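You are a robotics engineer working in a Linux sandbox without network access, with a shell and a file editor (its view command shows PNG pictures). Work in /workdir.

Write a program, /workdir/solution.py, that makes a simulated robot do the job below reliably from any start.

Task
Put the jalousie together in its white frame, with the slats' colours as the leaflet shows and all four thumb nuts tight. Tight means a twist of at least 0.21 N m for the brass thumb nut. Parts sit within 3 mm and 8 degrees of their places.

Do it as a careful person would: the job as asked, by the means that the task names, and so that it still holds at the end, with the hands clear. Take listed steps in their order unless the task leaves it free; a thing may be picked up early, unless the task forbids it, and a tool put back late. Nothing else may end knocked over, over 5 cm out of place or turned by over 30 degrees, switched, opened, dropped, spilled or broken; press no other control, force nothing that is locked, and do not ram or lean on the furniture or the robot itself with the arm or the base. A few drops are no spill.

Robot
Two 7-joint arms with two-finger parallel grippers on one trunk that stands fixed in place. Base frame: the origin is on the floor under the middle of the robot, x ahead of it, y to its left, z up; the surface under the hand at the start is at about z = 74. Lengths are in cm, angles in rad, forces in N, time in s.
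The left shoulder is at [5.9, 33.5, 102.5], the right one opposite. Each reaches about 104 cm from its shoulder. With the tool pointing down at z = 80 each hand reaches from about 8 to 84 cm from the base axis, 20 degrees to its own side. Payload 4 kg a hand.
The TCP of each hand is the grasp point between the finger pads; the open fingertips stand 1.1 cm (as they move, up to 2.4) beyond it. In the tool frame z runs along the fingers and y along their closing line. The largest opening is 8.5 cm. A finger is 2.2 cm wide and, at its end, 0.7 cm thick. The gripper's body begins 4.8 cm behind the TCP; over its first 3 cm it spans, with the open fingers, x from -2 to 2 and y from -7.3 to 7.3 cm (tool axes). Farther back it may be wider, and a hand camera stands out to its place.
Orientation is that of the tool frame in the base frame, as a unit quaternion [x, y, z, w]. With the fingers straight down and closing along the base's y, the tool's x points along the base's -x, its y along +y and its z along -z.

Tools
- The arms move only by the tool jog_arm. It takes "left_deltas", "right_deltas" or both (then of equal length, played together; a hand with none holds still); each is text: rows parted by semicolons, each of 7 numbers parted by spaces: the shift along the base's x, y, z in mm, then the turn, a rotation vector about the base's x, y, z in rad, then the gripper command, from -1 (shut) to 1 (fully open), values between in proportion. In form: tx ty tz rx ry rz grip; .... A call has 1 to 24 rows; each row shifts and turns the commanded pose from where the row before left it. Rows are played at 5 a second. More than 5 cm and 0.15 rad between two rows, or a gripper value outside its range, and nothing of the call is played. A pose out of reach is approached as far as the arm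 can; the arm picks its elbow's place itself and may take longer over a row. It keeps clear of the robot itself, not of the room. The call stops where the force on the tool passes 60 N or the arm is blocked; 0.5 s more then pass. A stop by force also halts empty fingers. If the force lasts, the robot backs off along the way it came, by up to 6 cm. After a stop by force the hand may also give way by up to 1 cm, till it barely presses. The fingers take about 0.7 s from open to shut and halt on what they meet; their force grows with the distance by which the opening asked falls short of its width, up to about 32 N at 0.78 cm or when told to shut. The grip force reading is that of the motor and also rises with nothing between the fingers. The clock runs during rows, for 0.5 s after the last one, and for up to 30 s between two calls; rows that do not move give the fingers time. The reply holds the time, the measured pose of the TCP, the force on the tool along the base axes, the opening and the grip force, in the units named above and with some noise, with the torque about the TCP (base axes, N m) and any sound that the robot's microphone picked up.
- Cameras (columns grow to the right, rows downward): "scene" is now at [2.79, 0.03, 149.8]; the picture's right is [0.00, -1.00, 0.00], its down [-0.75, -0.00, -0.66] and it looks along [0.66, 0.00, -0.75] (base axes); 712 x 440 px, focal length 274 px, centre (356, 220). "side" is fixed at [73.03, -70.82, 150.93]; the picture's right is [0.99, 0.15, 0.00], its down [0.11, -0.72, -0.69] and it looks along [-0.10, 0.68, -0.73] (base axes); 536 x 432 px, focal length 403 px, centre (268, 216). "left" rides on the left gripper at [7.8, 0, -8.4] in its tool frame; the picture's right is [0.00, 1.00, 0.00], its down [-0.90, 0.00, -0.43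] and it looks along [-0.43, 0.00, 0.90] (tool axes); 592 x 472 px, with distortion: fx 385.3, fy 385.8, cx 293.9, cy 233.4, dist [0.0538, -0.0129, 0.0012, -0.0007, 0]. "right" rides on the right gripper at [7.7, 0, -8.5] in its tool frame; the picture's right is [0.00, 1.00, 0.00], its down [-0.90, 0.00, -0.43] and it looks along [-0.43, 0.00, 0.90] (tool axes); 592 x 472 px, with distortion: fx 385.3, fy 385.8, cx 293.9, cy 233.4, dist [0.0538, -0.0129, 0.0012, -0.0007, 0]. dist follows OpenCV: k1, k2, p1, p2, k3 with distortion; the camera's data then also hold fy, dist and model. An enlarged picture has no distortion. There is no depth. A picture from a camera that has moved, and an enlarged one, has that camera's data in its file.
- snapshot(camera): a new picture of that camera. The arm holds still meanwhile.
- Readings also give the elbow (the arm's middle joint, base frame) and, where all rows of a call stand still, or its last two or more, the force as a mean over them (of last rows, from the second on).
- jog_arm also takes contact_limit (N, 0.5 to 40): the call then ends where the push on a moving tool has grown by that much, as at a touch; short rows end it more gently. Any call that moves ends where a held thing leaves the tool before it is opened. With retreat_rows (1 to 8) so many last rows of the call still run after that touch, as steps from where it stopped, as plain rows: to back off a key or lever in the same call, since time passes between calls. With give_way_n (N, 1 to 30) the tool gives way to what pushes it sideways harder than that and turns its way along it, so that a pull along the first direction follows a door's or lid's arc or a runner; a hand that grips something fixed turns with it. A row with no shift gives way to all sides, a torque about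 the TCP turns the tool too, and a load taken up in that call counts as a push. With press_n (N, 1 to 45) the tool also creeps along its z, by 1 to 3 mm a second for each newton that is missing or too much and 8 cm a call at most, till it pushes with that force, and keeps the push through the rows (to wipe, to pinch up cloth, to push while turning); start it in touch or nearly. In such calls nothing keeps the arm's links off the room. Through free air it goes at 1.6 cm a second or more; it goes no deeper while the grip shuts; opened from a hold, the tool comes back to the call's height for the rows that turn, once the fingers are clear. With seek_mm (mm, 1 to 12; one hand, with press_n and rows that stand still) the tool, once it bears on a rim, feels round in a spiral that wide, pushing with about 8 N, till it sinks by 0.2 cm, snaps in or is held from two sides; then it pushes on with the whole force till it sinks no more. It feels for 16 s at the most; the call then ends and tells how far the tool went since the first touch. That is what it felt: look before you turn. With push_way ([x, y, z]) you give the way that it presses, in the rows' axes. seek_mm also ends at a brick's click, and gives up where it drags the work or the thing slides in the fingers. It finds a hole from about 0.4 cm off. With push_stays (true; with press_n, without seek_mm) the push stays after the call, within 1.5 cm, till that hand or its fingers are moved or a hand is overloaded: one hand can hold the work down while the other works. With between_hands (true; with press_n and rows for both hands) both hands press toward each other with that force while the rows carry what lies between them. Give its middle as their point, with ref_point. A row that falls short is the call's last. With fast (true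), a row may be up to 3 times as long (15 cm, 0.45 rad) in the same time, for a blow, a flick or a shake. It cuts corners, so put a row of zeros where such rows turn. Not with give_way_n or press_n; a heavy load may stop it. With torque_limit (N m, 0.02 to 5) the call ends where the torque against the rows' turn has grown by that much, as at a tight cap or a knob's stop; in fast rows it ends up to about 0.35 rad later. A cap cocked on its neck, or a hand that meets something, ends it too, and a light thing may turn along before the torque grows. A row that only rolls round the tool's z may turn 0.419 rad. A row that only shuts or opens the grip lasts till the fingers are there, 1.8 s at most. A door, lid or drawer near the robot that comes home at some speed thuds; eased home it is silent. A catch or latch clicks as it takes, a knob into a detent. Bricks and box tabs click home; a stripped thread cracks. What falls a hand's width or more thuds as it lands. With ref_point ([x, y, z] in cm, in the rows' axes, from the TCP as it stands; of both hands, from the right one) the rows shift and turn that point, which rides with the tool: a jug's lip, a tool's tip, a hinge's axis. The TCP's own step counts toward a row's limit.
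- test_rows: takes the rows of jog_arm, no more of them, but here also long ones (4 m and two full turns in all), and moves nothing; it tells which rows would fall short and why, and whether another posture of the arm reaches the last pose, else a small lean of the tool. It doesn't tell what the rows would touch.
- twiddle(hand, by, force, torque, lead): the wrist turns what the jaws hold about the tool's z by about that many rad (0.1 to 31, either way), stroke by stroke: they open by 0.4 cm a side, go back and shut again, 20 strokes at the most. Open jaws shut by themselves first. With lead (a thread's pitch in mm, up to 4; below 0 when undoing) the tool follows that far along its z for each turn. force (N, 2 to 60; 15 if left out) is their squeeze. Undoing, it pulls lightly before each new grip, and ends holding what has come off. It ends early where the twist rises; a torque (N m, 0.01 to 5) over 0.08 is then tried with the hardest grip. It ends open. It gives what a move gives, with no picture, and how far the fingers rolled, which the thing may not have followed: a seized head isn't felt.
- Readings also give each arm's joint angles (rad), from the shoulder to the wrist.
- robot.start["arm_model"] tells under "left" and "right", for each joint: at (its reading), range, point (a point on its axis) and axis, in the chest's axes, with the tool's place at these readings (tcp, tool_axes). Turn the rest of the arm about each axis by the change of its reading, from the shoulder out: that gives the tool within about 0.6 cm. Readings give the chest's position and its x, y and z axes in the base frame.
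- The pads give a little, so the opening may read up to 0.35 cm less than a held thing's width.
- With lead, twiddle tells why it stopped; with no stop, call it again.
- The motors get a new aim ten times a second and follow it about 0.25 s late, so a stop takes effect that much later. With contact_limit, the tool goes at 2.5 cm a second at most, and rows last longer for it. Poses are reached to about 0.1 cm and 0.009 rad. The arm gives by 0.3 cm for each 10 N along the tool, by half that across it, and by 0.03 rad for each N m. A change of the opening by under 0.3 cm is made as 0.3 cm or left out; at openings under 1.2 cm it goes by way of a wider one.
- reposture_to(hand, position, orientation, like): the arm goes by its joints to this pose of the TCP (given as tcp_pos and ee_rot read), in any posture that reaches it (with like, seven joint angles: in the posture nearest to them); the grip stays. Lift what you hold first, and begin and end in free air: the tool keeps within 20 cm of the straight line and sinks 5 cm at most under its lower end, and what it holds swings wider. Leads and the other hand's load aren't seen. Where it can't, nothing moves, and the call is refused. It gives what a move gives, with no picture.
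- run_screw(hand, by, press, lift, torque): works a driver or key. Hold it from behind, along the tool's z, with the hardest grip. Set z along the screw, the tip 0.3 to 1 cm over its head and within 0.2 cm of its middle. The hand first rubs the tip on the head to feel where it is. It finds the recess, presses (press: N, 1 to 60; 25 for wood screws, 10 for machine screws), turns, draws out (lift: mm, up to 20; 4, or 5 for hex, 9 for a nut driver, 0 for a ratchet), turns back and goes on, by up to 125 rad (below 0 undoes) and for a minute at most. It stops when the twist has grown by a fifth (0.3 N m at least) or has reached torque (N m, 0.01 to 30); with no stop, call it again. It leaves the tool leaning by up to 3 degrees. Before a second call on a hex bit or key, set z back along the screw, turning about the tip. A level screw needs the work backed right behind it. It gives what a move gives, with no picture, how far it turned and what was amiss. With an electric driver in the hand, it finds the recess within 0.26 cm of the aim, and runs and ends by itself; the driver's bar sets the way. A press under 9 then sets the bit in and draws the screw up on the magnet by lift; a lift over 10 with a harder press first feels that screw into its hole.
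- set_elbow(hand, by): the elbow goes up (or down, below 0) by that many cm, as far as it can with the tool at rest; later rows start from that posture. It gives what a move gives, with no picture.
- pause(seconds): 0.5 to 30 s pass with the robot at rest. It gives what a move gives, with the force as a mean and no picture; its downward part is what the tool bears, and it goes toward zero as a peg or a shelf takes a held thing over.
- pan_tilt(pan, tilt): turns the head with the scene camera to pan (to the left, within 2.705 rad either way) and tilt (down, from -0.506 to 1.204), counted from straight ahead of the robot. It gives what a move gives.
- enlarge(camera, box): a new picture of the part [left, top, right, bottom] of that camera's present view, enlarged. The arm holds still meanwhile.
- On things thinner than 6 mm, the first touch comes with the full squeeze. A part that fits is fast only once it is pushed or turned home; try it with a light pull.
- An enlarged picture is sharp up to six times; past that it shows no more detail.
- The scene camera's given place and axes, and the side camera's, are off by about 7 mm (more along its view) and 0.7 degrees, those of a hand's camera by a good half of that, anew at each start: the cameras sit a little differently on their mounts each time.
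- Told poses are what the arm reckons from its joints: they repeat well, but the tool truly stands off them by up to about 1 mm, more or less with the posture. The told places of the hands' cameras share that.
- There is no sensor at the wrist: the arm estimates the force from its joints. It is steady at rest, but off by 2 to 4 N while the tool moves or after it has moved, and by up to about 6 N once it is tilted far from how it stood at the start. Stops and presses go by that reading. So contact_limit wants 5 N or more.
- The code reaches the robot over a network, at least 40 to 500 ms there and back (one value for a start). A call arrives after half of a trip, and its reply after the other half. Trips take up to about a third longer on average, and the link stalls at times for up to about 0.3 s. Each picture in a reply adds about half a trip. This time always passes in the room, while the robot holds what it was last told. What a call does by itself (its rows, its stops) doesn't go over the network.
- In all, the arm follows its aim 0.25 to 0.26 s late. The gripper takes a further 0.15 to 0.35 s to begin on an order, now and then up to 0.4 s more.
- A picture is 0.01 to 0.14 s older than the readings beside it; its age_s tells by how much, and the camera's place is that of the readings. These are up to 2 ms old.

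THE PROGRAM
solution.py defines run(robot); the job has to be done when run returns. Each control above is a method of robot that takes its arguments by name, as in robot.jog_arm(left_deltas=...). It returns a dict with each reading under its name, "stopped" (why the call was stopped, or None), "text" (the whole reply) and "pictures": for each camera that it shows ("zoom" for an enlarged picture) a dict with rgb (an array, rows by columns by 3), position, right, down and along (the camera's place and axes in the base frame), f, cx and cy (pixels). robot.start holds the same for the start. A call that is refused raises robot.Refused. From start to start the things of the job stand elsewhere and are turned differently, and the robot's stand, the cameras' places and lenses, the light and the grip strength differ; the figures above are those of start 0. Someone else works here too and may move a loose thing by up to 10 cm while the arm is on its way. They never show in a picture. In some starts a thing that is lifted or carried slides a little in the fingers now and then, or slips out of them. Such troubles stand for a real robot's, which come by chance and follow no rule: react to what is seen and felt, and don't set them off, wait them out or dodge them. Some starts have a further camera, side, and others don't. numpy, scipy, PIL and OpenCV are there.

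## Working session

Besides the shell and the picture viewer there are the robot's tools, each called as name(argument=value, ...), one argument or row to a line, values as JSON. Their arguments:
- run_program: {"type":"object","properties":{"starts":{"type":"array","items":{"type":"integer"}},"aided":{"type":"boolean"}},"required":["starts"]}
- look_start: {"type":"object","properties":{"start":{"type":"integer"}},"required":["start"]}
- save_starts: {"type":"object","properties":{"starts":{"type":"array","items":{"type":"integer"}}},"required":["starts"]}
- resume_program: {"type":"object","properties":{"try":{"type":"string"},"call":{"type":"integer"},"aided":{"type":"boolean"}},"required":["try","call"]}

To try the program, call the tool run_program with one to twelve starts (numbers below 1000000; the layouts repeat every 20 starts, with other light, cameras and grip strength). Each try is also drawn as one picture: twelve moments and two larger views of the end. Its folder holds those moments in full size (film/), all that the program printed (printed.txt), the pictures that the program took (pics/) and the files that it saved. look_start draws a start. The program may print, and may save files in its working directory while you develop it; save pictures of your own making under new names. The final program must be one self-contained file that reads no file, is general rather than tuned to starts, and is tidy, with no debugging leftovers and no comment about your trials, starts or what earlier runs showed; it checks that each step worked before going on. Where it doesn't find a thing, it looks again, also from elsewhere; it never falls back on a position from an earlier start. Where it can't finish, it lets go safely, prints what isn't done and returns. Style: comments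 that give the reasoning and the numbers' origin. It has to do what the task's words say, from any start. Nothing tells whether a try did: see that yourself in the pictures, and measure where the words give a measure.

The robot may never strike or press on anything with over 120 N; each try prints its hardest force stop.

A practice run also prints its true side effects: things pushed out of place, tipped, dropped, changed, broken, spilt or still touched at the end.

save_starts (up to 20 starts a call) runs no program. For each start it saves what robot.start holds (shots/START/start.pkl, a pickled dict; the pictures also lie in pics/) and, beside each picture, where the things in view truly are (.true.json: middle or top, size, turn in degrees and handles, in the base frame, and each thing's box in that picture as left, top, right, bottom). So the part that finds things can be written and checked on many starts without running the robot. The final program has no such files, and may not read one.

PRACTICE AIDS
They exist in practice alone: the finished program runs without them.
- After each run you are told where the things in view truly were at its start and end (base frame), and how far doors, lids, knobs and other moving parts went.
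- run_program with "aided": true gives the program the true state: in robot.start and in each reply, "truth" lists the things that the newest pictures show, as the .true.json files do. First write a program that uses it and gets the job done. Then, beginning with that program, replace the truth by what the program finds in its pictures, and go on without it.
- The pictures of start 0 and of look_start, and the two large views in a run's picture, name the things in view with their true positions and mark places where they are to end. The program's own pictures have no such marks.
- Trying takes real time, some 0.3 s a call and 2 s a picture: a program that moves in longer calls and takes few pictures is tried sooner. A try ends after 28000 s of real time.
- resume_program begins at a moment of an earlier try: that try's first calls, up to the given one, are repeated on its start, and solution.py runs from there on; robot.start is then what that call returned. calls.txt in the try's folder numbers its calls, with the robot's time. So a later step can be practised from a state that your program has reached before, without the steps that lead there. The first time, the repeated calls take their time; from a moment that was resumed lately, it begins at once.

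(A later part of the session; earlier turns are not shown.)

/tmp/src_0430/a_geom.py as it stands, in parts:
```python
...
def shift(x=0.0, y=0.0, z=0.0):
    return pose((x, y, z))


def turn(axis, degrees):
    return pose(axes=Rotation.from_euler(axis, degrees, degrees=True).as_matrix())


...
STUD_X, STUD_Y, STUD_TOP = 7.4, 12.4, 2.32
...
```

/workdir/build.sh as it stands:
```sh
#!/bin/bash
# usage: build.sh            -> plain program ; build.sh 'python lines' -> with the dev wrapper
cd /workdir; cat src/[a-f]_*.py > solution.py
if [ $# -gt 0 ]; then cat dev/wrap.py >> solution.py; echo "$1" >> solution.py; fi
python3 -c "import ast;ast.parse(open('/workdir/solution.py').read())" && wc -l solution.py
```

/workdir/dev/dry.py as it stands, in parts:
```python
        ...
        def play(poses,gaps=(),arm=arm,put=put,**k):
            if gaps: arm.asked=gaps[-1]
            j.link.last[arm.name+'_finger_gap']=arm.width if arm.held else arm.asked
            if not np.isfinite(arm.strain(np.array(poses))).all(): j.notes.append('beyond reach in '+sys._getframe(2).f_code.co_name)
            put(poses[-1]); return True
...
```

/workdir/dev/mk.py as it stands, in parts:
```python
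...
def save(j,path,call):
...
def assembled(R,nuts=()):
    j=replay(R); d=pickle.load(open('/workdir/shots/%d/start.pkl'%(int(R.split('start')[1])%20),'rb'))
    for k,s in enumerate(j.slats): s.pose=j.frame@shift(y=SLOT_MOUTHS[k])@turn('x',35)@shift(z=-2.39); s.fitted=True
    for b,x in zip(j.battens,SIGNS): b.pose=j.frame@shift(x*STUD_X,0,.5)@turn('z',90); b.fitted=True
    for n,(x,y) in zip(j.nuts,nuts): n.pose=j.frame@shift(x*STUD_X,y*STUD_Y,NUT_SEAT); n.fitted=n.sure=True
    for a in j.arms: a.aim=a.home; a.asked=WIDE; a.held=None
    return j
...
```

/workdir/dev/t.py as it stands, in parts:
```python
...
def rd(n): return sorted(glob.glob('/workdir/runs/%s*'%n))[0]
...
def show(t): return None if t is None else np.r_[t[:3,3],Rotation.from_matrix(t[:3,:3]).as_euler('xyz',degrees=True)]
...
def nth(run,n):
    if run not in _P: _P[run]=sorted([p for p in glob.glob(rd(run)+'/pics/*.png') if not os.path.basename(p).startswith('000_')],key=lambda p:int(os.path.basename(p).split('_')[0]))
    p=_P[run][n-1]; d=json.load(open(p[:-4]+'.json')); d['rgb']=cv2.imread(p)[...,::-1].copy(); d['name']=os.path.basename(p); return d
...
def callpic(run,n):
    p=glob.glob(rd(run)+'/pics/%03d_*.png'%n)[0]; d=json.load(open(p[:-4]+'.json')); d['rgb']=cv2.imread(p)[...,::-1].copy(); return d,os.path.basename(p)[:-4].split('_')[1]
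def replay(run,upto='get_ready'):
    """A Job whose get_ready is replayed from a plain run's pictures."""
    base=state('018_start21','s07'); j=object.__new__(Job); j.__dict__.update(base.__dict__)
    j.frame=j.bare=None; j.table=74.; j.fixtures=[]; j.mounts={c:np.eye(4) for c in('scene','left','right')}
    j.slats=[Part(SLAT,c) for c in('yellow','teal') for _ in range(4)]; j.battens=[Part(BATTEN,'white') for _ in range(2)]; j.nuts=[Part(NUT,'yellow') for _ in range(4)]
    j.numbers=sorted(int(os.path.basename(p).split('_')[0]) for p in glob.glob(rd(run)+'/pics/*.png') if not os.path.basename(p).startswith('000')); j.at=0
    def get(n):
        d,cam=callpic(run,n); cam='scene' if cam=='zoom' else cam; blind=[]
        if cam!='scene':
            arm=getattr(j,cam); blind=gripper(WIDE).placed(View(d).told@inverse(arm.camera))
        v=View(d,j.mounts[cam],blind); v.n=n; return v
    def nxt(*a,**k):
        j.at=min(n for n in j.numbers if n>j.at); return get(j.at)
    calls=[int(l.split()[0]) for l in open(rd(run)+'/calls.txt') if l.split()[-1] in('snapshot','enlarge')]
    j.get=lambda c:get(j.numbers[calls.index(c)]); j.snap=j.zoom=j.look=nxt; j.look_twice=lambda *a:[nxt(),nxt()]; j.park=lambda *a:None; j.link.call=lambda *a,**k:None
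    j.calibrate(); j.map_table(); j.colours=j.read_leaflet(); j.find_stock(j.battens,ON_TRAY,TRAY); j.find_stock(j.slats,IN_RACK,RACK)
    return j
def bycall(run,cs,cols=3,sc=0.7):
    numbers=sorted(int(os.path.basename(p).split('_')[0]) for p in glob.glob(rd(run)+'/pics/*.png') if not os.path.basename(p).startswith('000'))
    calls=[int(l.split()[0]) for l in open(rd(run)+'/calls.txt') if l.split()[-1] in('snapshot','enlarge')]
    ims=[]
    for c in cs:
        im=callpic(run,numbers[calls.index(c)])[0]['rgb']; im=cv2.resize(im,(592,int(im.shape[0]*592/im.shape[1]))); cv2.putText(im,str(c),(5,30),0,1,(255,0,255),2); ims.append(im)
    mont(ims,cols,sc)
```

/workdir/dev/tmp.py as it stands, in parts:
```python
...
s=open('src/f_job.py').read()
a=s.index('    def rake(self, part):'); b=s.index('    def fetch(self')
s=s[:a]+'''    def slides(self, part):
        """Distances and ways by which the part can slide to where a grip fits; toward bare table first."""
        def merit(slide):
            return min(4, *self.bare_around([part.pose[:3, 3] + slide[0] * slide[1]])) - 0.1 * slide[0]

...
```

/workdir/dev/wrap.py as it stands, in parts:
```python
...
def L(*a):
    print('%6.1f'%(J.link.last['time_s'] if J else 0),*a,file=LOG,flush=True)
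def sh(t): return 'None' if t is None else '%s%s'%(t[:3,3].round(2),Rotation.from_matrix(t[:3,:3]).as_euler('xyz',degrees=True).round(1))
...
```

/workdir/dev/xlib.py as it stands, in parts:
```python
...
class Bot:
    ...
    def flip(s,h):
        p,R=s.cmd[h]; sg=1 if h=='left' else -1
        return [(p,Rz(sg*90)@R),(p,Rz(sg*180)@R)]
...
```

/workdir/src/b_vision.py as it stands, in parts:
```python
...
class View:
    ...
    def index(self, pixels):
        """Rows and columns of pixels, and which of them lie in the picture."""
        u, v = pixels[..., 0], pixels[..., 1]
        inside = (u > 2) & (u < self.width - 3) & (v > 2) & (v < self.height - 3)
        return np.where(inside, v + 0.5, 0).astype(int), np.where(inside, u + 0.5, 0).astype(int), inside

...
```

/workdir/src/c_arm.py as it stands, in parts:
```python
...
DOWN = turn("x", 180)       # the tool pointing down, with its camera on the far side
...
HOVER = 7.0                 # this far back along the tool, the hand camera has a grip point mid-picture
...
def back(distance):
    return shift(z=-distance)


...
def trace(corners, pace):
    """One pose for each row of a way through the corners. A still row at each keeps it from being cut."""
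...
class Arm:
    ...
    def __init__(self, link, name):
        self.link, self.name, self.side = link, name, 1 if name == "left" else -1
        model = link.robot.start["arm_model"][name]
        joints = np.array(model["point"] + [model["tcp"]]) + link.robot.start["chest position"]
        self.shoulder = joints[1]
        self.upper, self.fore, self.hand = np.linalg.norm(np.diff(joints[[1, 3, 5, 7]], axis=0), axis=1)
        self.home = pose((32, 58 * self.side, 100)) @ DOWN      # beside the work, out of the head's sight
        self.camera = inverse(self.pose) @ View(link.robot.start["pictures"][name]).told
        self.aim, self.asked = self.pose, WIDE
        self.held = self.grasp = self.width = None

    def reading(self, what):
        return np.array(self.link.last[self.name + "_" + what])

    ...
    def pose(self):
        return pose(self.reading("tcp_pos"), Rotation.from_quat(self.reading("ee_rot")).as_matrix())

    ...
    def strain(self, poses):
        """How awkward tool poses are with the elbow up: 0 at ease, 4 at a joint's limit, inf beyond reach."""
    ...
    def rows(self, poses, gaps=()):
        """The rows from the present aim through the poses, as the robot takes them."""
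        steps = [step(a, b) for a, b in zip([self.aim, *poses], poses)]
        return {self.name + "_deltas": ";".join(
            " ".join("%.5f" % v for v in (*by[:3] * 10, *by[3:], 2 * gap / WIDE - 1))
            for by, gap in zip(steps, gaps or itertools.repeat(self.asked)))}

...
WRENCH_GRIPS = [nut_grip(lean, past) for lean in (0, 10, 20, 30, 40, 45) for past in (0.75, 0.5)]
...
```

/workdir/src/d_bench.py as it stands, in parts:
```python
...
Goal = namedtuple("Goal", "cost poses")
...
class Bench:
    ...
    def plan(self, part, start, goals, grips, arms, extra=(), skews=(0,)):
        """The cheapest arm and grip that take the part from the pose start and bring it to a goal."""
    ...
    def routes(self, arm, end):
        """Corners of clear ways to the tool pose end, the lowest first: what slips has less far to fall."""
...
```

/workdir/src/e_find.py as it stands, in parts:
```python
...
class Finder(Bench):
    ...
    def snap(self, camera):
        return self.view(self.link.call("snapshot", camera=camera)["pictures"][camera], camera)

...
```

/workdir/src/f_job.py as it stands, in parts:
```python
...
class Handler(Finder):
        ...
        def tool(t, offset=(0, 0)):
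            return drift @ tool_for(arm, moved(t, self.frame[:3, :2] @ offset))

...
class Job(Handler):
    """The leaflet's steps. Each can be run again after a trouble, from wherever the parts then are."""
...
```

View /workdir/view/a.png

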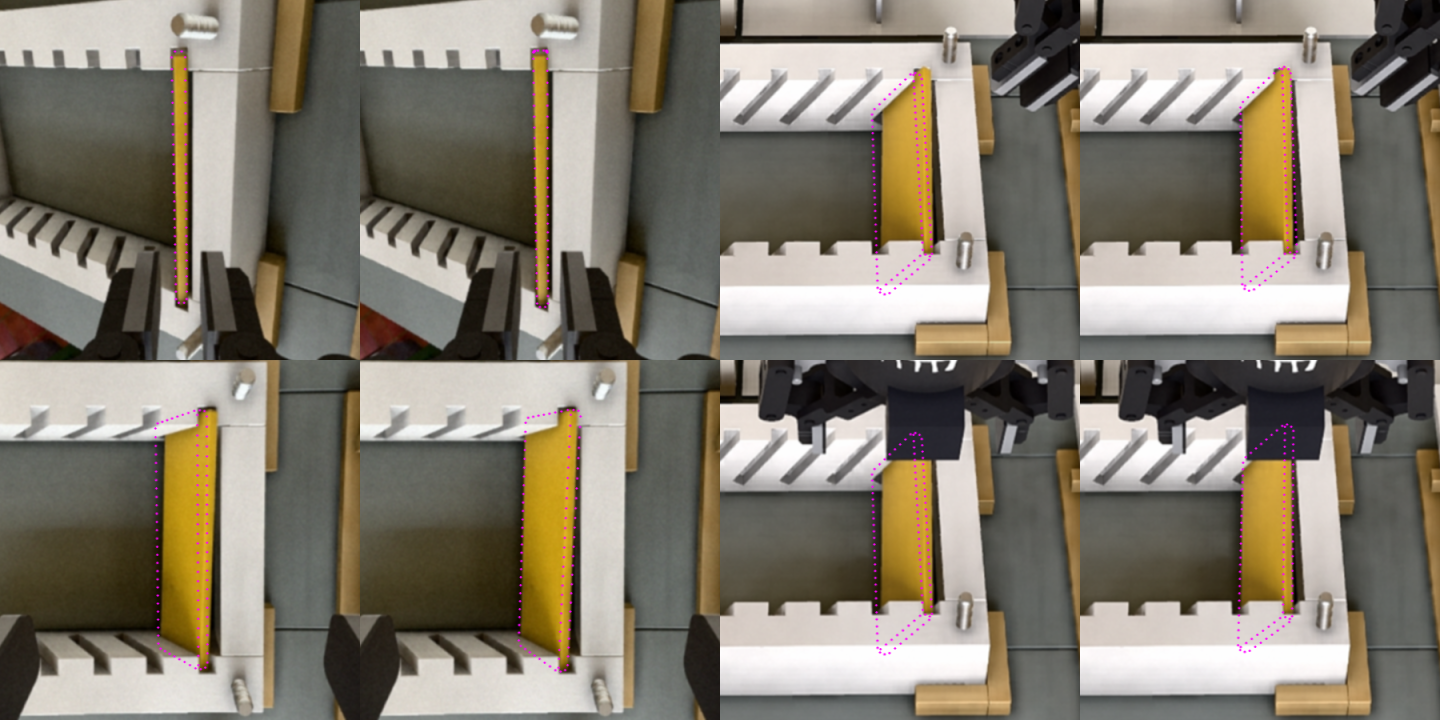

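```bash
cd /workdir; export OMP_NUM_THREADS=1 OPENBLAS_NUM_THREADS=1; cat dev/mk.py; awk '$1>=560 && $1<=1000{printf "%s:%s:%s ", $1,int($2),substr($4,1,2)}' runs/035_start333/calls.txt | sed 's/:jo / /g'
```

```text
exec(open('/workdir/dev/t.py').read())
def save(j,path,call):
    st={k:v for k,v in j.__dict__.items() if k not in('link','left','right','arms','numbers','at') and not callable(v)}
    arms=[{k:v for k,v in a.__dict__.items() if k!='link'} for a in j.arms]
    def enc(o):
        if isinstance(o,Part): return dict(o.__dict__,kind=o.kind.name,_t='Part')
        if isinstance(o,Solid): return dict(o.__dict__,_t='Solid')
        if isinstance(o,View): return dict(o.__dict__,cache={},blind=[],image=o.image.astype(np.uint8),_t='View')
        if isinstance(o,list): return [enc(x) for x in o]
        if isinstance(o,dict): return {k:enc(v) for k,v in o.items()}
        return o
    pickle.dump(enc(dict(st=st,arms=arms,call=call,last={})),open(path,'wb'))
def assembled(R,nuts=()):
    j=replay(R); d=pickle.load(open('/workdir/shots/%d/start.pkl'%(int(R.split('start')[1])%20),'rb'))
    for k,s in enumerate(j.slats): s.pose=j.frame@shift(y=SLOT_MOUTHS[k])@turn('x',35)@shift(z=-2.39); s.fitted=True
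    for b,x in zip(j.battens,SIGNS): b.pose=j.frame@shift(x*STUD_X,0,.5)@turn('z',90); b.fitted=True
    for n,(x,y) in zip(j.nuts,nuts): n.pose=j.frame@shift(x*STUD_X,y*STUD_Y,NUT_SEAT); n.fitted=n.sure=True
    for a in j.arms: a.aim=a.home; a.asked=WIDE; a.held=None
    return j
if __name__=='__main__':
    j=assembled('031_start319',[(1,1)]); save(j,'/tmp/r319.pkl',556); print([show(a.camera) for a in j.arms])
560:1028 561:1030 562:1032 563:1033:te 564:1036 565:1037:re 566:1038:en 567:1038:sn 568:1039:en 569:1040:en 570:1053:te 571:1056 572:1056:sn 573:1057:te 574:1059 575:1060:sn 576:1064:te 577:1066 578:1068:re 579:1068:te 580:1074 581:1076 582:1076:te 583:1083 584:1083:en 585:1084:en 586:1096:te 587:1098 588:1099:sn 589:1099:te 590:1102 591:1102:sn 592:1106:te 593:1109 594:1111:re 595:1111:te 596:1117 597:1119 598:1120:te 599:1126 600:1127 601:1128:re 602:1128:en 603:1129:sn 604:1129:en 605:1130:en 606:1144:te 607:1146 608:1147:sn 609:1147:te 610:1150 611:1150:sn 612:1154:te 613:1158 614:1158:sn 615:1160 616:1161 617:1162 618:1164 619:1166 620:1167 621:1169 622:1170:te 623:1172 624:1173 625:1174:te 626:1177 627:1178:re 628:1179:en 629:1179:sn 630:1180:en 631:1180:en 632:1197:en 633:1198:en 634:1198:te 635:1202 636:1202:sn 637:1203:te 638:1205 639:1206:sn 640:1209:te 641:1212 642:1212:sn 643:1214 644:1215 645:1216 646:1218 647:1220 648:1222 649:1222:te 650:1226 651:1227:re 652:1227:en 653:1228:sn 654:1228:en 655:1229:en 656:1242:te 657:1245 658:1245:sn 659:1245:te 660:1249 661:1249:sn 662:1259:te 663:1264 664:1264:sn 665:1266 666:1267 667:1268 668:1270 669:1272 670:1273 671:1275 672:1277:te 673:1282 674:1283 675:1286 676:1288 677:1289 678:1291 679:1291:te 680:1297 681:1301:re 682:1302:te 683:1305 684:1306:sn 685:1306:te 686:1309 687:1309:sn 688:1317:te 689:1321 690:1321:sn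 691:1323 692:1324 693:1325 694:1327 695:1329 696:1331 697:1332 698:1333:te 699:1337 700:1340 701:1341 702:1343 703:1344 704:1345:te 705:1350 706:1350:sn 707:1351:te 708:1353 709:1354:sn 710:1358:te 711:1361 712:1363:re 713:1364:te 714:1369 715:1369:sn 716:1371 717:1372 718:1374 719:1375 720:1377 721:1379 722:1380 723:1381:te 724:1387 725:1388 726:1388:sn 727:1391 728:1392 729:1393 730:1395 731:1398 732:1405 733:1407 734:1413 735:1416 736:1419 737:1421 738:1422 739:1430 740:1431 741:1437 742:1439 743:1442 744:1448 745:1450 746:1451 747:1452 748:1459 749:1462 750:1464 751:1471 752:1472 753:1478 754:1481 755:1482 756:1483 757:1487 758:1494 759:1495 760:1501 761:1503 762:1506 763:1508 764:1509 765:1516 766:1518 767:1524 768:1526 769:1529 770:1536 771:1537 772:1539 773:1541 774:1547 775:1549 776:1552 777:1559 778:1561 779:1566 780:1569 781:1570 782:1571 783:1575 784:1582 785:1583 786:1589 787:1591 788:1595 789:1596 790:1597 791:1605 792:1607 793:1608 794:1609 795:1610 796:1611 797:1612 798:1615 799:1616 800:1617 801:1618 802:1619 803:1620 804:1622 805:1623 806:1624 807:1625 808:1627 809:1629 810:1630:sn 811:1630:te 812:1634 813:1636:re 814:1636:en 815:1637:en 816:1638:en 817:1647:te 818:1650 819:1650:sn 820:1651:te 821:1654 822:1654:sn 823:1657:te 824:1660 825:1660:sn 826:1662 827:1663 828:1664 829:1666 830:1668 831:1670 832:1670:te 833:1674 834:1675:re 835:1675:en 836:1676:sn 837:1676:en 838:1677:en 839:1688:te 840:1691 841:1692:sn 842:1692:te 843:1695 844:1696:sn 845:1699:te 846:1702 847:1702:sn 848:1704 849:1706 850:1708 851:1710 852:1710:te 853:1713 854:1715:re 855:1715:en 856:1716:sn 857:1716:en 858:1717:en 859:1726:te 860:1729 861:1729:sn 862:1730:te 863:1732 864:1733:sn 865:1737:te 866:1739 867:1739:sn 868:1741 869:1742 870:1744 871:1745 872:1747 873:1749 874:1750 875:1751:te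 876:1757 877:1757:sn 878:1759 879:1761 880:1762 881:1764 882:1767 883:1774 884:1775 885:1781 886:1784 887:1786 888:1788 889:1789 890:1797 891:1798 892:1804 893:1806 894:1809 895:1816 896:1817 897:1819 898:1820 899:1826 900:1829 901:1831 902:1838 903:1840 904:1846 905:1848 906:1850 907:1851 908:1854 909:1861 910:1863 911:1869 912:1871 913:1874 914:1875 915:1876 916:1884 917:1885 918:1891 919:1893 920:1896 921:1903 922:1904 923:1906 924:1907 925:1913 926:1916 927:1919 928:1926 929:1927 930:1933 931:1935 932:1937 933:1938 934:1942 935:1949 936:1950 937:1956 938:1958 939:1961 940:1963 941:1964 942:1972 943:1974 944:1975 945:1977 946:1978 947:1979 948:1980 949:1982 950:1984 951:1985 952:1986 953:1987 954:1988 955:1989 956:1991 957:1992 958:1994 959:1996 960:1996:sn 961:1997:te 962:2001 963:2003:re 964:2003:en 965:2004:en 966:2005:en 967:2012:en 968:2015:te 969:2018 970:2019:sn 971:2019:te 972:2022 973:2022:sn 974:2031:te 975:2034 976:2036:re 977:2038 978:2039:te 979:2043 980:2045 981:2048 982:2053 983:2056 984:2058 985:2058:te 986:2063 987:2064:re 988:2065:te 989:2068 990:2068:sn 991:2069:te 992:2072 993:2072:sn 994:2076:te 995:2079 996:2079:sn 997:2081 998:2083 999:2084 1000:2085 
```

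View /workdir/runs/035_start333/film.png

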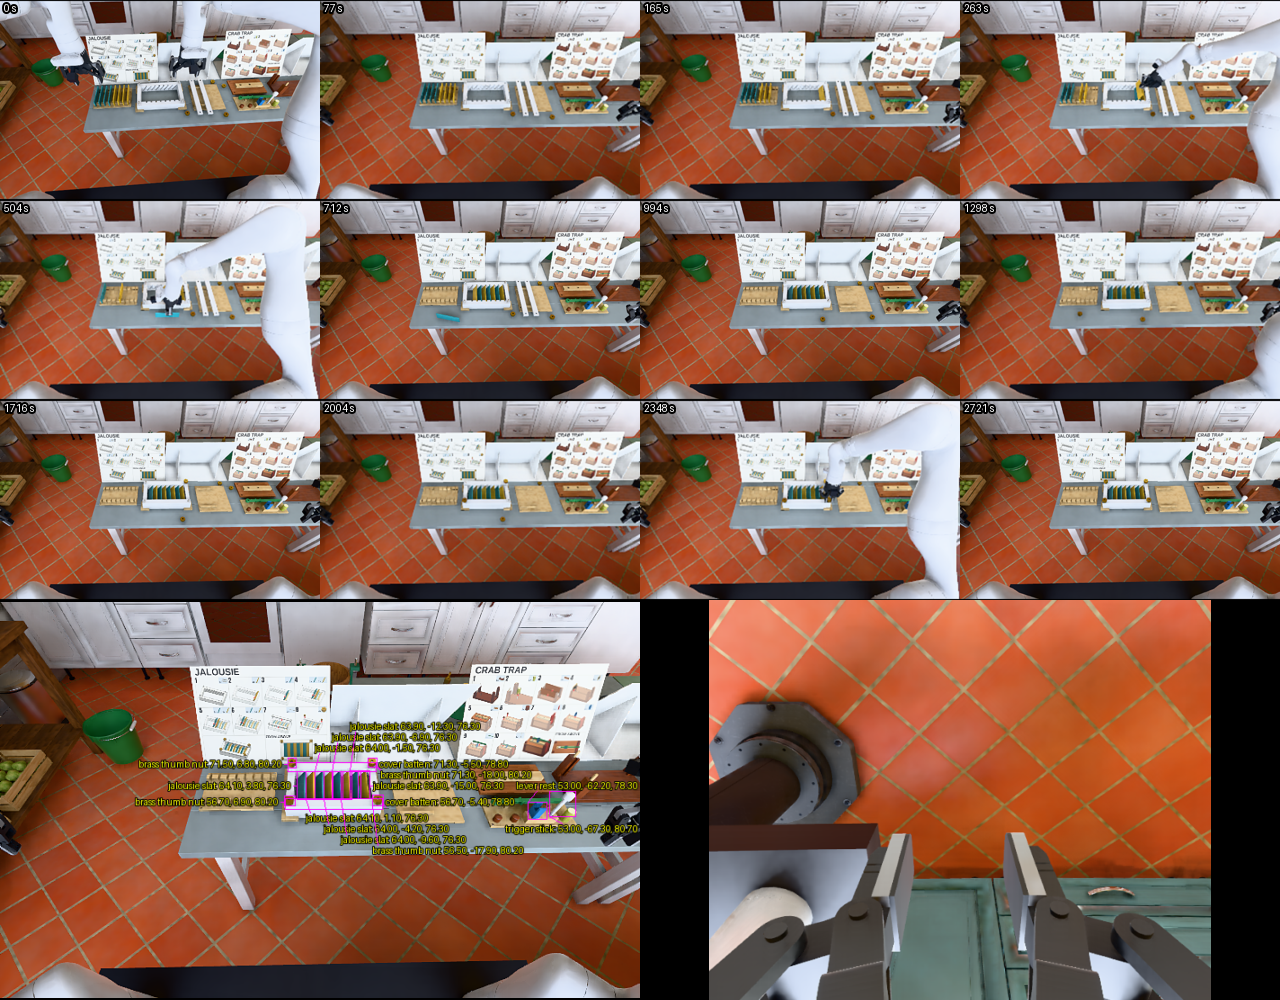

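```bash
cd /workdir; export OMP_NUM_THREADS=1 OPENBLAS_NUM_THREADS=1; awk '$1>=515 && $1<=565{printf "%s:%s:%s ", $1,int($2),substr($4,1,2)}' runs/035_start333/calls.txt | sed 's/:jo / /g'; python - <<'EOF'
exec(open('/workdir/dev/t.py').read())
R='035_start333'
calls=[int(l.split()[0]) for l in open(rd(R)+'/calls.txt') if l.split()[-1] in('snapshot',) and 530<int(l.split()[0])<720]
print(calls)
numbers=sorted(int(os.path.basename(p).split('_')[0]) for p in glob.glob(rd(R)+'/pics/*.png') if not os.path.basename(p).startswith('000'))
allc=[int(l.split()[0]) for l in open(rd(R)+'/calls.txt') if l.split()[-1] in('snapshot','enlarge')]
cs=[c for c in calls if callpic(R,numbers[allc.index(c)])[1]!='scene']
for c in cs: d,cam=callpic(R,numbers[allc.index(c)]); print(c,cam,d['position'],d['along'])
bycall(R,cs[:20],5,0.5)
EOF
```

```text
515:932 516:933 517:934 518:936 519:938 520:940 521:940:te 522:945 523:946:re 524:947:en 525:947:sn 526:948:en 527:949:en 528:959:te 529:962 530:962:sn 531:963:te 532:966 533:966:sn 534:970:te 535:973 536:975:re 537:975:te 538:981 539:983 540:983:te 541:989 542:991 543:992:re 544:993:en 545:993:sn 546:994:en 547:994:en 548:1007:te 549:1011 550:1011:sn 551:1012:te 552:1015 553:1015:sn 554:1019:te 555:1022 556:1023:sn 557:1024 558:1026 559:1027 560:1028 561:1030 562:1032 563:1033:te 564:1036 565:1037:re [533, 545, 550, 553, 556, 567, 572, 575, 588, 591, 603, 608, 611, 614, 629, 636, 639, 642, 653, 658, 661, 664, 684, 687, 690, 706, 709, 715]
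533 right [49.97, -47.78, 95.78] [-0.097, 0.2893, -0.9523]
550 right [72.31, -47.46, 95.76] [0.0815, 0.2904, -0.9534]
553 right [72.31, -34.65, 95.68] [0.0811, -0.2928, -0.9527]
556 right [72.47, -42.25, 93.71] [0.0641, 0.0432, -0.997]
572 right [56.2, -41.56, 91.97] [-0.4284, -0.0018, -0.9036]
575 right [50.06, -48.01, 95.75] [-0.0939, 0.2916, -0.9519]
588 right [56.07, -41.46, 91.92] [-0.4302, 0.0004, -0.9028]
591 right [50.04, -47.9, 95.7] [-0.0975, 0.291, -0.9517]
608 right [56.16, -41.56, 91.92] [-0.4327, 0.0034, -0.9015]
611 right [50.08, -47.99, 95.72] [-0.0959, 0.2928, -0.9514]
614 right [48.76, -40.58, 94.06] [-0.0519, -0.0786, -0.9956]
636 right [72.35, -47.48, 95.8] [0.0764, 0.289, -0.9543]
639 right [72.3, -34.67, 95.69] [0.0787, -0.2912, -0.9534]
642 right [72.47, -42.17, 93.71] [0.0636, 0.0404, -0.9971]
658 right [57.51, -36.82, 91.96] [-0.431, 0.0047, -0.9024]
661 right [53.45, -43.89, 91.95] [-0.2112, 0.3728, -0.9035]
664 right [64.81, -33.66, 86.16] [-0.805, -0.1756, -0.5667]
684 left [56.52, 20.78, 94.05] [-0.2622, 0.006, -0.965]
687 left [57.53, 28.39, 92.11] [-0.3126, -0.3926, -0.865]
690 left [66.69, 20.82, 86.31] [-0.8206, 0.0182, -0.5711]
706 left [56.47, 20.59, 93.39] [-0.2649, 0.0019, -0.9643]
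709 left [58.3, 29.33, 94.05] [-0.3067, -0.3962, -0.8655]
715 right [52.58, 21.95, 93.96] [-0.0813, -0.0481, -0.9955]
```

View /workdir/view/a.png

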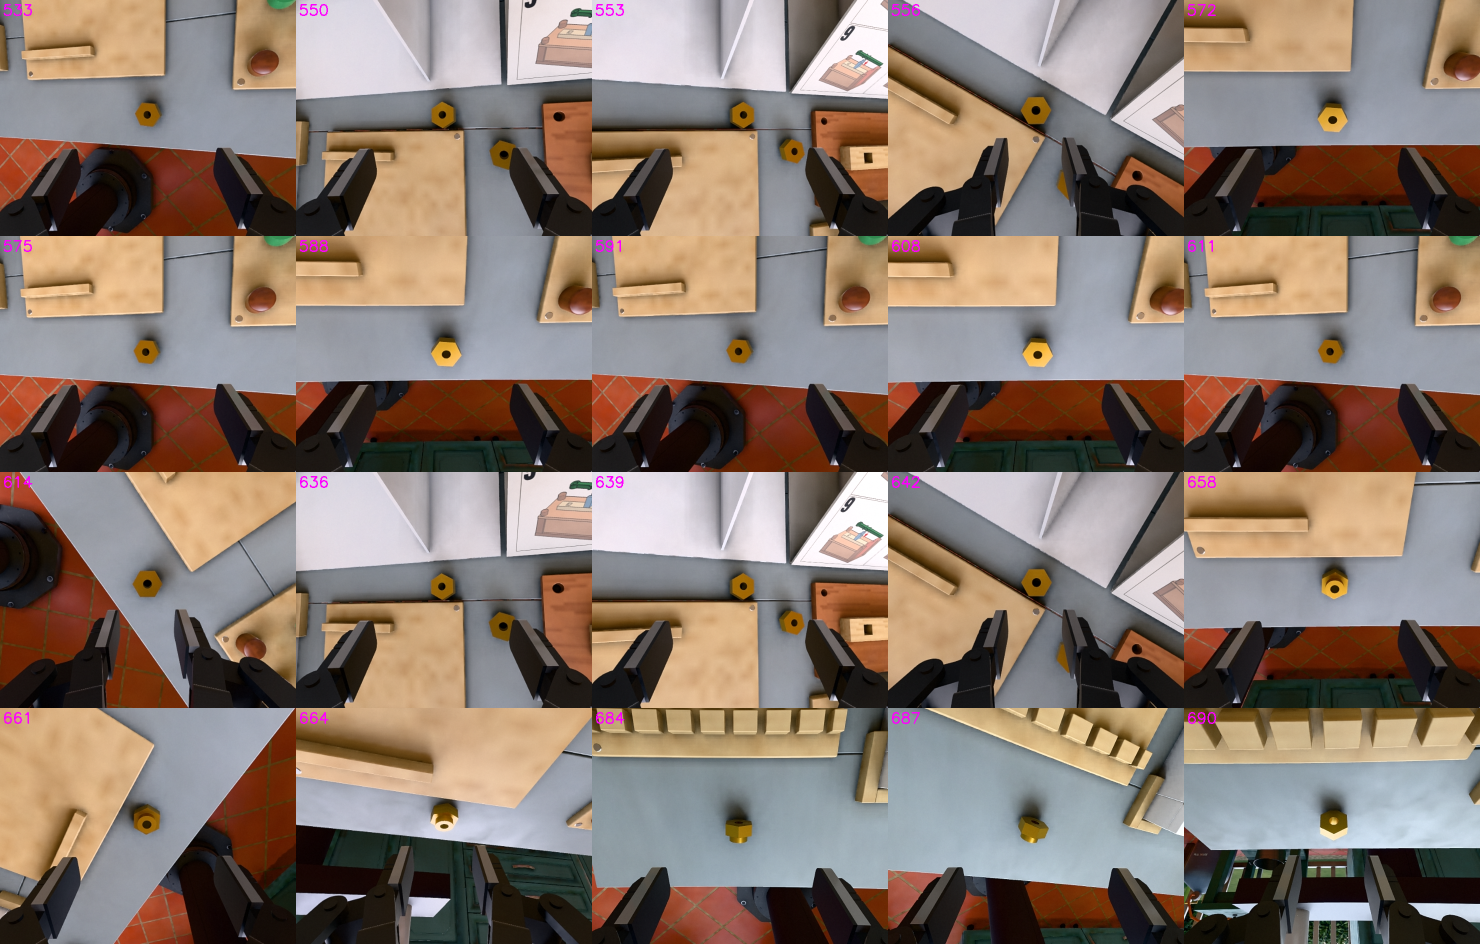

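```bash
cd /workdir; export OMP_NUM_THREADS=1 OPENBLAS_NUM_THREADS=1; python - <<'EOF'
exec(open('/workdir/dev/mk.py').read().split("if __name__")[0])
j=assembled('035_start333'); save(j,'/tmp/r333.pkl',525)
print(show(j.frame))
nut=j.nuts[0]; nut.pose=shift(48.1,-41.9,j.table+.9)@turn('z',115)
stud=j.frame@shift(STUD_X,STUD_Y,STUD_TOP)
goals=[Goal((120 - size) / 40, [stud@shift(z=.3) @ turn("z", yaw - share * size) @ shift(z=height) for share, height in ((0, 0), (0.5, 0), (1, 0), (0, 2.5))]) for size in (120, 60) for yaw in range(0,360,15)]
for arms in ([j.left],[j.right]):
    p=j.plan(nut,nut.pose,goals,WRENCH_GRIPS,arms)
    if p:
        t=nut.pose@p.flip@p.grip.tool; a=p.arm
        print(a.name,p.cost,show(t@DOWN),a.strain(t),a.strain(t@back(7)),np.linalg.norm(t[:3,3]-a.hand*t[:3,2]-a.shoulder),a.shoulder,a.hand)
d=pickle.load(open('/workdir/shots/13/start.pkl','rb')); print(d['arm_model']['left']['range'], d['arm_model']['left']['at'])
EOF
awk '$1>=495 && $1<=525{printf "%s:%s:%s ", $1,int($2),substr($4,1,2)}' runs/035_start333/calls.txt | sed 's/:jo / /g'
cat > /tmp/hook.py <<'EOF'
RESUME='/tmp/r333.pkl'; ONLY=[11]
def attempt(s,n,a):
    try: a()
    except Trouble as e: L(e, s.link.last['text'])
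    return True
Job.attempt=attempt
Job.screw=lambda s,*a:1/0
EOF
./build.sh "$(cat /tmp/hook.py)"
```

```text
[63.92 -5.39 78.22  0.   -0.    0.1 ]
left 7.592413667833242 [ 47.34 -41.37  76.79  -0.   -30.   -35.  ] 4.016998444625133 1.7612357015696924 72.0074608561234 [  5.99  33.55 102.48] 30.950059773771038
right 6.9534220341057615 [ 48.04 -42.53  76.93  -0.   -20.    85.  ] 2.433311060157427 2.2971604144776743 45.79393234058564 [  5.87 -33.51 102.48] 30.95010500789941
[[-3.05433, 3.05433], [-2.19911, 2.19911], [-3.05433, 3.05433], [0.03491, 2.53073], [-3.05433, 3.05433], [-2.04204, 2.04204], [-3.05433, 3.05433]] [-0.09564, 0.34784, -0.4311, 1.45578, 0.14469, 1.36851, 2.79864]
495:886:sn 496:887:en 497:888:te 498:891 499:893:re 500:893:en 501:894:en 502:906:te 503:910 504:910:sn 505:911:te 506:913 507:914:sn 508:918:te 509:921 510:923:re 511:923:te 512:928 513:929:sn 514:930 515:932 516:933 517:934 518:936 519:938 520:940 521:940:te 522:945 523:946:re 524:947:en 525:947:sn 2134 solution.py
```

resume_program(
  try="035_start333",
  call=525,
  aided=true,
)

```text
start 333: the program ran to its end; ended at 1022 s after 32 calls; force stops 0; side effects: wjalousie nut3 is still touched; picture: runs/036_start333/film.png
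truly, at the start (base frame, cm): jalousie slat middle [65.5, 32.6, 76.8], turned -90.0 degrees; jalousie slat middle [65.5, 21.8, 76.8], turned -90.0 degrees; jalousie slat middle [65.5, 29.9, 76.8], turned -90.0 degrees; jalousie slat middle [65.5, 19.1, 76.8], turned -90.0 degrees; jalousie slat middle [65.5, 27.2, 76.8], turned -90.0 degrees; jalousie slat middle [65.5, 16.4, 76.8], turned -90.0 degrees; jalousie slat middle [65.5, 24.5, 76.8], turned -90.0 degrees; jalousie slat middle [65.5, 13.7, 76.8], turned -90.0 degrees; cover batten middle [62.2, -27.0, 76.3], turned 0.0 degrees; cover batten middle [62.2, -32.8, 76.3], turned 0.0 degrees; brass thumb nut middle [70.0, -47.7, 74.9], turned 164.0 degrees; brass thumb nut middle [48.1, -41.9, 74.9], turned 115.0 degrees; brass thumb nut middle [50.5, -20.1, 74.9], turned 45.0 degrees; brass thumb nut middle [74.2, -41.4, 74.9], turned -29.0 degrees; jalousie frame middle [64.0, -5.5, 77.3], turned -90.0 degrees; sorbet maker leaflet middle [87.1, -26.7, 87.3], turned 90.0 degrees
truly, at the end (base frame, cm): jalousie slat middle [64.0, 4.0, 76.3], turned 90.0 degrees; jalousie slat middle [64.2, 1.3, 76.3], turned 90.0 degrees; jalousie slat middle [64.1, -1.4, 76.3], turned 90.0 degrees; jalousie slat middle [64.1, -4.1, 76.3], turned 90.0 degrees; jalousie slat middle [64.1, -6.8, 76.3], turned 90.0 degrees; jalousie slat middle [64.1, -9.5, 76.3], turned -90.0 degrees; jalousie slat middle [64.1, -12.2, 76.3], turned 90.0 degrees; jalousie slat middle [64.0, -14.9, 76.3], turned -90.0 degrees; cover batten middle [71.5, -5.3, 78.8], turned 90.0 degrees; cover batten middle [56.7, -5.4, 78.8], turned 90.0 degrees; brass thumb nut middle [70.0, -47.7, 74.9], turned 164.0 degrees; brass thumb nut middle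 [48.1, -41.9, 74.9], turned 115.0 degrees; brass thumb nut middle [71.5, 7.0, 80.9], turned 60.0 degrees; brass thumb nut middle [74.2, -41.4, 74.9], turned -29.0 degrees; jalousie frame middle [64.1, -5.4, 77.3], turned -90.0 degrees; jalousie leaflet middle [86.9, 15.7, 87.3], turned -90.0 degrees
ZeroDivisionError: division by zero
NOT DONE t 1021.1 pics 8
```

```bash
cd /workdir; cat runs/036_start333/log.txt | cut -c1-700 | grep -v "register\|blobs" | tail -50
```

```text
 947.8 STEP 11 the far left nut call 525
 947.8   frame [63.91 -5.29 78.22][-0.  -0.   0.1] (0, [1], [0.96, 1.0])
 947.8   detect nut [ 48.17 -41.78  74.84][  0.   0. 145.] (1, [2], [0.92, 1.0]) 1.2s TRUE [48.1, -41.9, 74.9] yaw 115.0 tilt 0 err [ 0.07  0.12 -0.06]
 947.8   detect nut [ 47.35 -41.02  76.64][ -0.   -0.  145.5] (2, [2], [0.86, 1.0]) 1.6s TRUE [48.1, -41.9, 74.9] yaw 115.0 tilt 0 err [-0.75  0.88  1.74]
 947.8   detect nut None (3, [2], [0.63, 1.0]) 1.8s 
 947.8   detect nut [ 70.1  -47.58  74.84][ 0.  -0.  13.9] (4, [2], [0.96, 0.99]) 1.7s TRUE [70.0, -47.7, 74.9] yaw 164.0 tilt 0 err [ 0.1   0.12 -0.06]
 947.8   detect nut [ 68.92 -46.78  76.64][ 0.   0.  13.9] (5, [2], [0.9, 0.99]) 1.7s TRUE [70.0, -47.7, 74.9] yaw 164.0 tilt 0 err [-1.08  0.92  1.74]
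 947.8   detect nut [ 74.17 -41.22  74.84][-0. -0.  1.] (6, [2], [0.95, 1.0]) 1.7s TRUE [74.2, -41.4, 74.9] yaw -29.0 tilt 0 err [-0.03  0.18 -0.06]
 947.8   detect nut None (8, [2], [0.85, 1.0]) 1.6s 
 947.8   detect nut None (9, [2], [0.54, 1.0]) 1.6s 
 947.8   detect nut None (10, [2], [0.57, 1.0]) 2.1s 
 947.8   detect nut None (11, [3], [0.39, 1.0]) 1.4s 
 947.8   detect nut None (12, [3], [0.44, 1.0]) 1.0s 
 947.8   detect nut [ 47.49 -14.06  74.84][  -0.    -0.  -168.8] (13, [3], [0.96, 1.0]) 1.1s TRUE [47.1, -14.0, 74.9] yaw 41.0 tilt 0 err [ 0.39 -0.06 -0.06]
 976.1   detect nut [ 47.09 -13.92  74.84][  0.   -0.  -49.2] (14, [4, 5], [0.96, 1.0]) 3.1s TRUE [47.1, -14.0, 74.9] yaw 41.0 tilt 0 err [-0.01  0.08 -0.06]
 976.1   plan nut [ 47.1 -13.9  74.8] 0.2s left cost 3.5 w 2.5 grip [-0.55 -0.32  2.09][ -0. -20.  30.] skew 0 goal [71.29  7.02 80.84][  0.   -0.  -29.9]
 990.9   detect nut [ 47.09 -13.88  74.84][  0.1  -0.  -49.4] (17, [6], [1.0, 0.97]) 0.3s TRUE [47.1, -14.0, 74.9] yaw 41.0 tilt 0 err [-0.01  0.12 -0.06]
 999.0   feel left short -0.04 err [ 0.09  0.02 -0.02  0.    0.21  0.24] F [-0.4  1.1  0.6] q [ 0.8  0.9 -0.2  1.5  0.7  0.5 -1.2] 
1001.0   held left gap 2.53 36.9 TRUE [47.2, -13.9, 74.9] yaw 40.0 tilt 0 err [-0.1   0.04 -0.06]
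1002.7   feel left short -0.03 err [-0.02 -0.02  0.03 -0.12 -0.02  0.24] F [-1.   0.2 -1.1] q [ 0.8  0.9 -0.2  1.5  0.7  0.6 -1.2] TRUE [47.1, -13.9, 76.1] yaw 41.0 tilt 0 err [-0.06  0.01 -0.03]
1007.9   gauge [ 0.06  0.16 -0.03  0.3   0.28  0.05] (19, [7], [1.0, 0.99]) TRUE [71.5, 7.0, 83.3] yaw 60.0 tilt 0 err [-0.13  0.15 -0.15]
1015.2   STOP stopped in row 6 (left hand): the force on the tool changed by as much as was asked; the commanded pose now li
1015.2   feel left short 0.66 err [-0.04 -0.01  0.66 -0.1   0.18  0.22] F [-1.1 -0.4  2.3] q [ 0.3  0.9 -0.3  1.2  0.5  0.8 -0.8] TRUE [71.3, 6.9, 81.5] yaw 60.0 tilt 0 err [-0.05  0.11 -0.1 ]
1019.9   STOP stopped in row 2 (left hand): it sank and bears again, or is held from two sides; the commanded pose is now th
1019.9   NOT ARRIVED left [70.78  6.97 82.97][179.5 -20.3  -0. ] [70.62  6.86 83.54][179.6 -20.    0.4] [ 0.32  0.93 -0.25  1.21  0.51  0.76 -0.77] 'time_s: 1019.9\nleft_tcp_pos: [70.78, 6.97, 82.97]\nleft_ee_rot: [0.984, -0.001, 0.176, 0.004]\nleft_ft_force: [-0.7, 1.4, 1.8]\nleft_mean force: [-0.79, 0.31, 4.88]\nleft_torque: [-0.19, -0.02, -0.16]\nleft_finger_gap: 2.53\nleft_gripper_force: 36.9\nleft_joint angles: [0.321, 0.925, -0.253, 1.208, 0.513, '
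1021.1   feel left short 0.09 err [0.   0.   0.09 0.   0.   0.  ] F [-1.   1.7  3.4] q [ 0.3  0.9 -0.3  1.2  0.5  0.8 -0.8] TRUE [71.5, 7.0, 80.9] yaw 60.0 tilt 0 err [-0.08  0.11 -0.07]
1021.1   gauge [-0.01  0.    0.    1.14  0.56 -0.07] (21, [8], [0.97, 0.99]) TRUE [71.5, 7.0, 80.9] yaw 60.0 tilt 0 err [-0.09  0.11 -0.07]
1021.1 Traceback (most recent call last):
  File "solution.py", line 2107, in run
    if not J.attempt(name,act): ok=False; print('FAILED',name)
           ~~~~~~~~~^^^^^^^^^^
  File "solution.py", line 2130, in attempt
    try: a()
         ~^^
  File "solution.py", line 2105, in act
    try: action()
         ~~~~~~^^
  File "solution.py", line 1878, in fit_nut
    self.screw(plan.arm, round(apart(plan.goal.poses[0], plan.goal.poses[2])[1]))
    ~~~~~~~~~~^^^^^^^^^^^^^^^^^^^^^^^^^^^^^^^^^^^^^^^^^^^^^^^^^^^^^^^^^^^^^^^^^^^
  File "solution.py", line 2134, in <lambda>
    Job.screw=lambda s,*a:1/0
                          ~^~
ZeroDivisionError: division by zero
```

```bash
cd /workdir; cat > /tmp/hook.py <<'EOF'
RESUME='/tmp/r333.pkl'; ONLY=[]
def HOOK(J,steps):
    nut=J.nuts[0]; nut.pose=shift(48.1,-41.9,J.table+.9)@turn('z',115); nut.sure=True
    stud=J.frame@shift(STUD_X,STUD_Y,STUD_TOP)
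    goals=[Goal((120 - size) / 40, [stud@shift(z=.3) @ turn("z", yaw - share * size) @ shift(z=height) for share, height in ((0, 0), (0.5, 0), (1, 0), (0, 2.5))]) for size in (120, 60) for yaw in range(0,360,15)]
    p=J.plan(nut,nut.pose,goals,WRENCH_GRIPS,[J.left]); arm=J.left
    t=nut.pose@p.flip@p.grip.tool@back(HOVER); L(sh(t))
    for corners in itertools.islice(J.routes(arm,t),1):
        L([sh(c) for c in corners])
        poses=trace([arm.aim]+corners,4.5)
        some = [poses[i] for i in sorted(set(np.linspace(0, len(poses) - 1, 24).round().astype(int)))]
        L(repr(J.link.robot.test_rows(**arm.rows(some))))
        for k in range(0,len(poses),6):
            r=arm.play(poses[k:k+6]); L(r,sh(arm.pose),sh(poses[k:k+6][-1]),arm.reading('joint angles'),arm.reading('elbow'),arm.strain(poses[k:k+6][-1]))
            if not r: L(J.link.last['text']); break
    L(repr(J.link.robot.test_rows(**arm.rows([t]))))
    J.snap('scene')
EOF
./build.sh "$(cat /tmp/hook.py)"
```

```text
2144 solution.py
```

resume_program(
  try="035_start333",
  call=525,
  aided=false,
)

```text
start 333: the program ran to its end; ended at 972 s after 13 calls; force stops 0; side effects: none; picture: runs/037_start333/film.png
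truly, at the start (base frame, cm): jalousie slat middle [65.5, 32.6, 76.8], turned -90.0 degrees; jalousie slat middle [65.5, 21.8, 76.8], turned -90.0 degrees; jalousie slat middle [65.5, 29.9, 76.8], turned -90.0 degrees; jalousie slat middle [65.5, 19.1, 76.8], turned -90.0 degrees; jalousie slat middle [65.5, 27.2, 76.8], turned -90.0 degrees; jalousie slat middle [65.5, 16.4, 76.8], turned -90.0 degrees; jalousie slat middle [65.5, 24.5, 76.8], turned -90.0 degrees; jalousie slat middle [65.5, 13.7, 76.8], turned -90.0 degrees; cover batten middle [62.2, -27.0, 76.3], turned 0.0 degrees; cover batten middle [62.2, -32.8, 76.3], turned 0.0 degrees; brass thumb nut middle [70.0, -47.7, 74.9], turned 164.0 degrees; brass thumb nut middle [48.1, -41.9, 74.9], turned 115.0 degrees; brass thumb nut middle [50.5, -20.1, 74.9], turned 45.0 degrees; brass thumb nut middle [74.2, -41.4, 74.9], turned -29.0 degrees; jalousie frame middle [64.0, -5.5, 77.3], turned -90.0 degrees; sorbet maker leaflet middle [87.1, -26.7, 87.3], turned 90.0 degrees
truly, at the end (base frame, cm): jalousie slat middle [64.0, 4.0, 76.3], turned 90.0 degrees; jalousie slat middle [64.2, 1.3, 76.3], turned 90.0 degrees; jalousie slat middle [64.1, -1.4, 76.3], turned 90.0 degrees; jalousie slat middle [64.1, -4.1, 76.3], turned 90.0 degrees; jalousie slat middle [64.1, -6.8, 76.3], turned 90.0 degrees; jalousie slat middle [64.2, -9.5, 76.3], turned -90.0 degrees; jalousie slat middle [64.1, -12.2, 76.3], turned 90.0 degrees; jalousie slat middle [64.1, -14.9, 76.3], turned -90.0 degrees; cover batten middle [71.5, -5.3, 78.8], turned 90.0 degrees; cover batten middle [56.8, -5.4, 78.8], turned 90.0 degrees; brass thumb nut middle [70.0, -47.7, 74.9], turned 164.0 degrees; brass thumb nut middle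 [48.1, -41.9, 74.9], turned 115.0 degrees; brass thumb nut middle [47.1, -14.0, 74.9], turned 41.0 degrees; brass thumb nut middle [74.2, -41.4, 74.9], turned -29.0 degrees; trigger stick middle [53.0, -67.3, 80.7], turned -90.0 degrees; lever rest middle [53.0, -62.2, 78.3], turned -90.0 degrees
done t 971.6 pics 1
```

```bash
cd /workdir; cat runs/037_start333/log.txt | cut -c1-900 | tail -50
```

```text
 947.8   plan nut [ 48.1 -41.9  74.8] 0.1s left cost 7.6 w 2.5 grip [-0.8  -0.46  1.95][ -0. -30.  30.] skew 0 goal [71.29  7.02 80.84][ 0.  -0.  15.1]
 947.8 [ 44.47 -39.36  82.86][180. -30. -35.]
 947.8 ['[ 32.  58. 100.][180.   0.   0.]', '[ 32.  58. 100.][180.   0.   0.]', '[ 44.47 -39.36  86.94][180. -30. -35.]', '[ 44.47 -39.36  82.86][180. -30. -35.]', '[ 44.47 -39.36  82.86][180. -30. -35.]']
 947.8 {'stopped': None, 'text': 'every row is in reach', 'every row is in reach': '', 'pictures': {}}
 951.2 True [35.23 32.66 96.59][176.6  -7.1  -8.9] [35.25 32.6  96.59][176.6  -7.   -8.9] [-0.36 -0.   -0.27  2.16 -0.12  0.89  0.32] [  5.47  33.38 144.59] 0.0014810392801494995
 953.2 True [38.47  7.22 93.13][175.7 -14.9 -17.9] [38.51  7.2  93.19][175.4 -15.  -17.7] [ 0.25  0.27 -0.53  2.04  0.3   0.62 -0.65] [ 16.81  30.89 143.09] 0.009067789238032437
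 955.2 True [ 41.79 -18.17  89.73][176.9 -23.1 -26.8] [ 41.76 -18.2   89.78][176.7 -23.3 -26.7] [ 0.85  0.68 -0.32  1.52  0.62  0.69 -1.02] [ 23.7   13.79 135.5 ] 0.1133863666344805
 957.5 True [ 44.42 -39.22  86.86][-179.9  -30.1  -35. ] [ 44.47 -39.36  86.94][180. -30. -35.] [ 1.1   1.14 -0.31  0.68  0.69  0.97 -0.85] [ 23.9   -0.59 120.4 ] 2.1402208465361654
 958.7 True [ 44.41 -39.2   82.73][-179.9  -30.   -35. ] [ 44.47 -39.36  82.86][180. -30. -35.] [ 1.1   1.18 -0.29  0.72  0.7   0.89 -0.89] [ 24.21  -1.27 118.81] 1.7612357015696924
 958.7 {'stopped': None, 'text': 'every row is in reach', 'every row is in reach': '', 'pictures': {}}
 958.7 END call 531
```

```bash
cd /workdir; export OMP_NUM_THREADS=1 OPENBLAS_NUM_THREADS=1; awk '$1>=790 && $1<=890{printf "%s:%s:%s ", $1,int($2),substr($4,1,2)}' runs/035_start303/calls.txt | sed 's/:jo / /g'; python - <<'EOF'
exec(open('/workdir/dev/t.py').read())
R='035_start303'
calls=[int(l.split()[0]) for l in open(rd(R)+'/calls.txt') if l.split()[-1] in('snapshot',) and 790<int(l.split()[0])<900]
numbers=sorted(int(os.path.basename(p).split('_')[0]) for p in glob.glob(rd(R)+'/pics/*.png') if not os.path.basename(p).startswith('000'))
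allc=[int(l.split()[0]) for l in open(rd(R)+'/calls.txt') if l.split()[-1] in('snapshot','enlarge')]
cs=[c for c in calls if callpic(R,numbers[allc.index(c)])[1]!='scene']
print()
for c in cs: d,cam=callpic(R,numbers[allc.index(c)]); print(c,cam,d['position'],d['along'],d['right'])
bycall(R,cs[:20],4,0.5)
EOF
```

```text
790:1788 791:1788 792:1789 793:1790 794:1792 795:1793 796:1795 797:1802 798:1804 799:1806 800:1807 801:1808 802:1809 803:1810 804:1812 805:1813 806:1814 807:1815 808:1817 809:1818 810:1820 811:1822 812:1822:sn 813:1823:te 814:1827 815:1829:re 816:1829:en 817:1830:en 818:1831:en 819:1834:te 820:1837 821:1837:sn 822:1837:te 823:1840 824:1840:sn 825:1843:te 826:1845 827:1846:sn 828:1848 829:1849 830:1850 831:1851 832:1853 833:1855 834:1856 835:1857:te 836:1861 837:1861:sn 838:1863 839:1865 840:1866 841:1868 842:1871 843:1873 844:1873:sn 845:1877 846:1884 847:1885 848:1891 849:1894 850:1896 851:1898 852:1899 853:1906 854:1908 855:1914 856:1916 857:1919 858:1925 859:1927 860:1928 861:1929 862:1936 863:1938 864:1941 865:1948 866:1949 867:1955 868:1957 869:1958 870:1959 871:1963 872:1969 873:1971 874:1977 875:1979 876:1982 877:1983 878:1984 879:1992 880:1993 881:1999 882:2002 883:2004 884:2011 885:2012 886:2015 887:2016 888:2022 889:2025 890:2027 
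812 left [64.35, 0.41, 96.66] [-0.1447, 0.3685, -0.9183] [-0.9256, -0.3785, -0.006]
821 right [69.62, -47.29, 93.29] [-0.2649, 0.0003, -0.9643] [0.0016, -1.0, -0.0007]
824 right [62.84, -53.8, 95.97] [0.0788, 0.292, -0.9531] [0.0014, -0.9562, -0.2929]
827 right [71.79, -49.29, 92.34] [-0.4148, 0.1112, -0.9031] [-0.2598, -0.9657, 0.0004]
837 right [61.82, -10.15, 93.73] [-0.0008, -0.4303, -0.9027] [1.0, -0.0086, 0.0032]
844 right [61.88, -9.8, 91.23] [-0.0159, -0.4499, -0.893] [0.9999, -0.0085, -0.0135]
```

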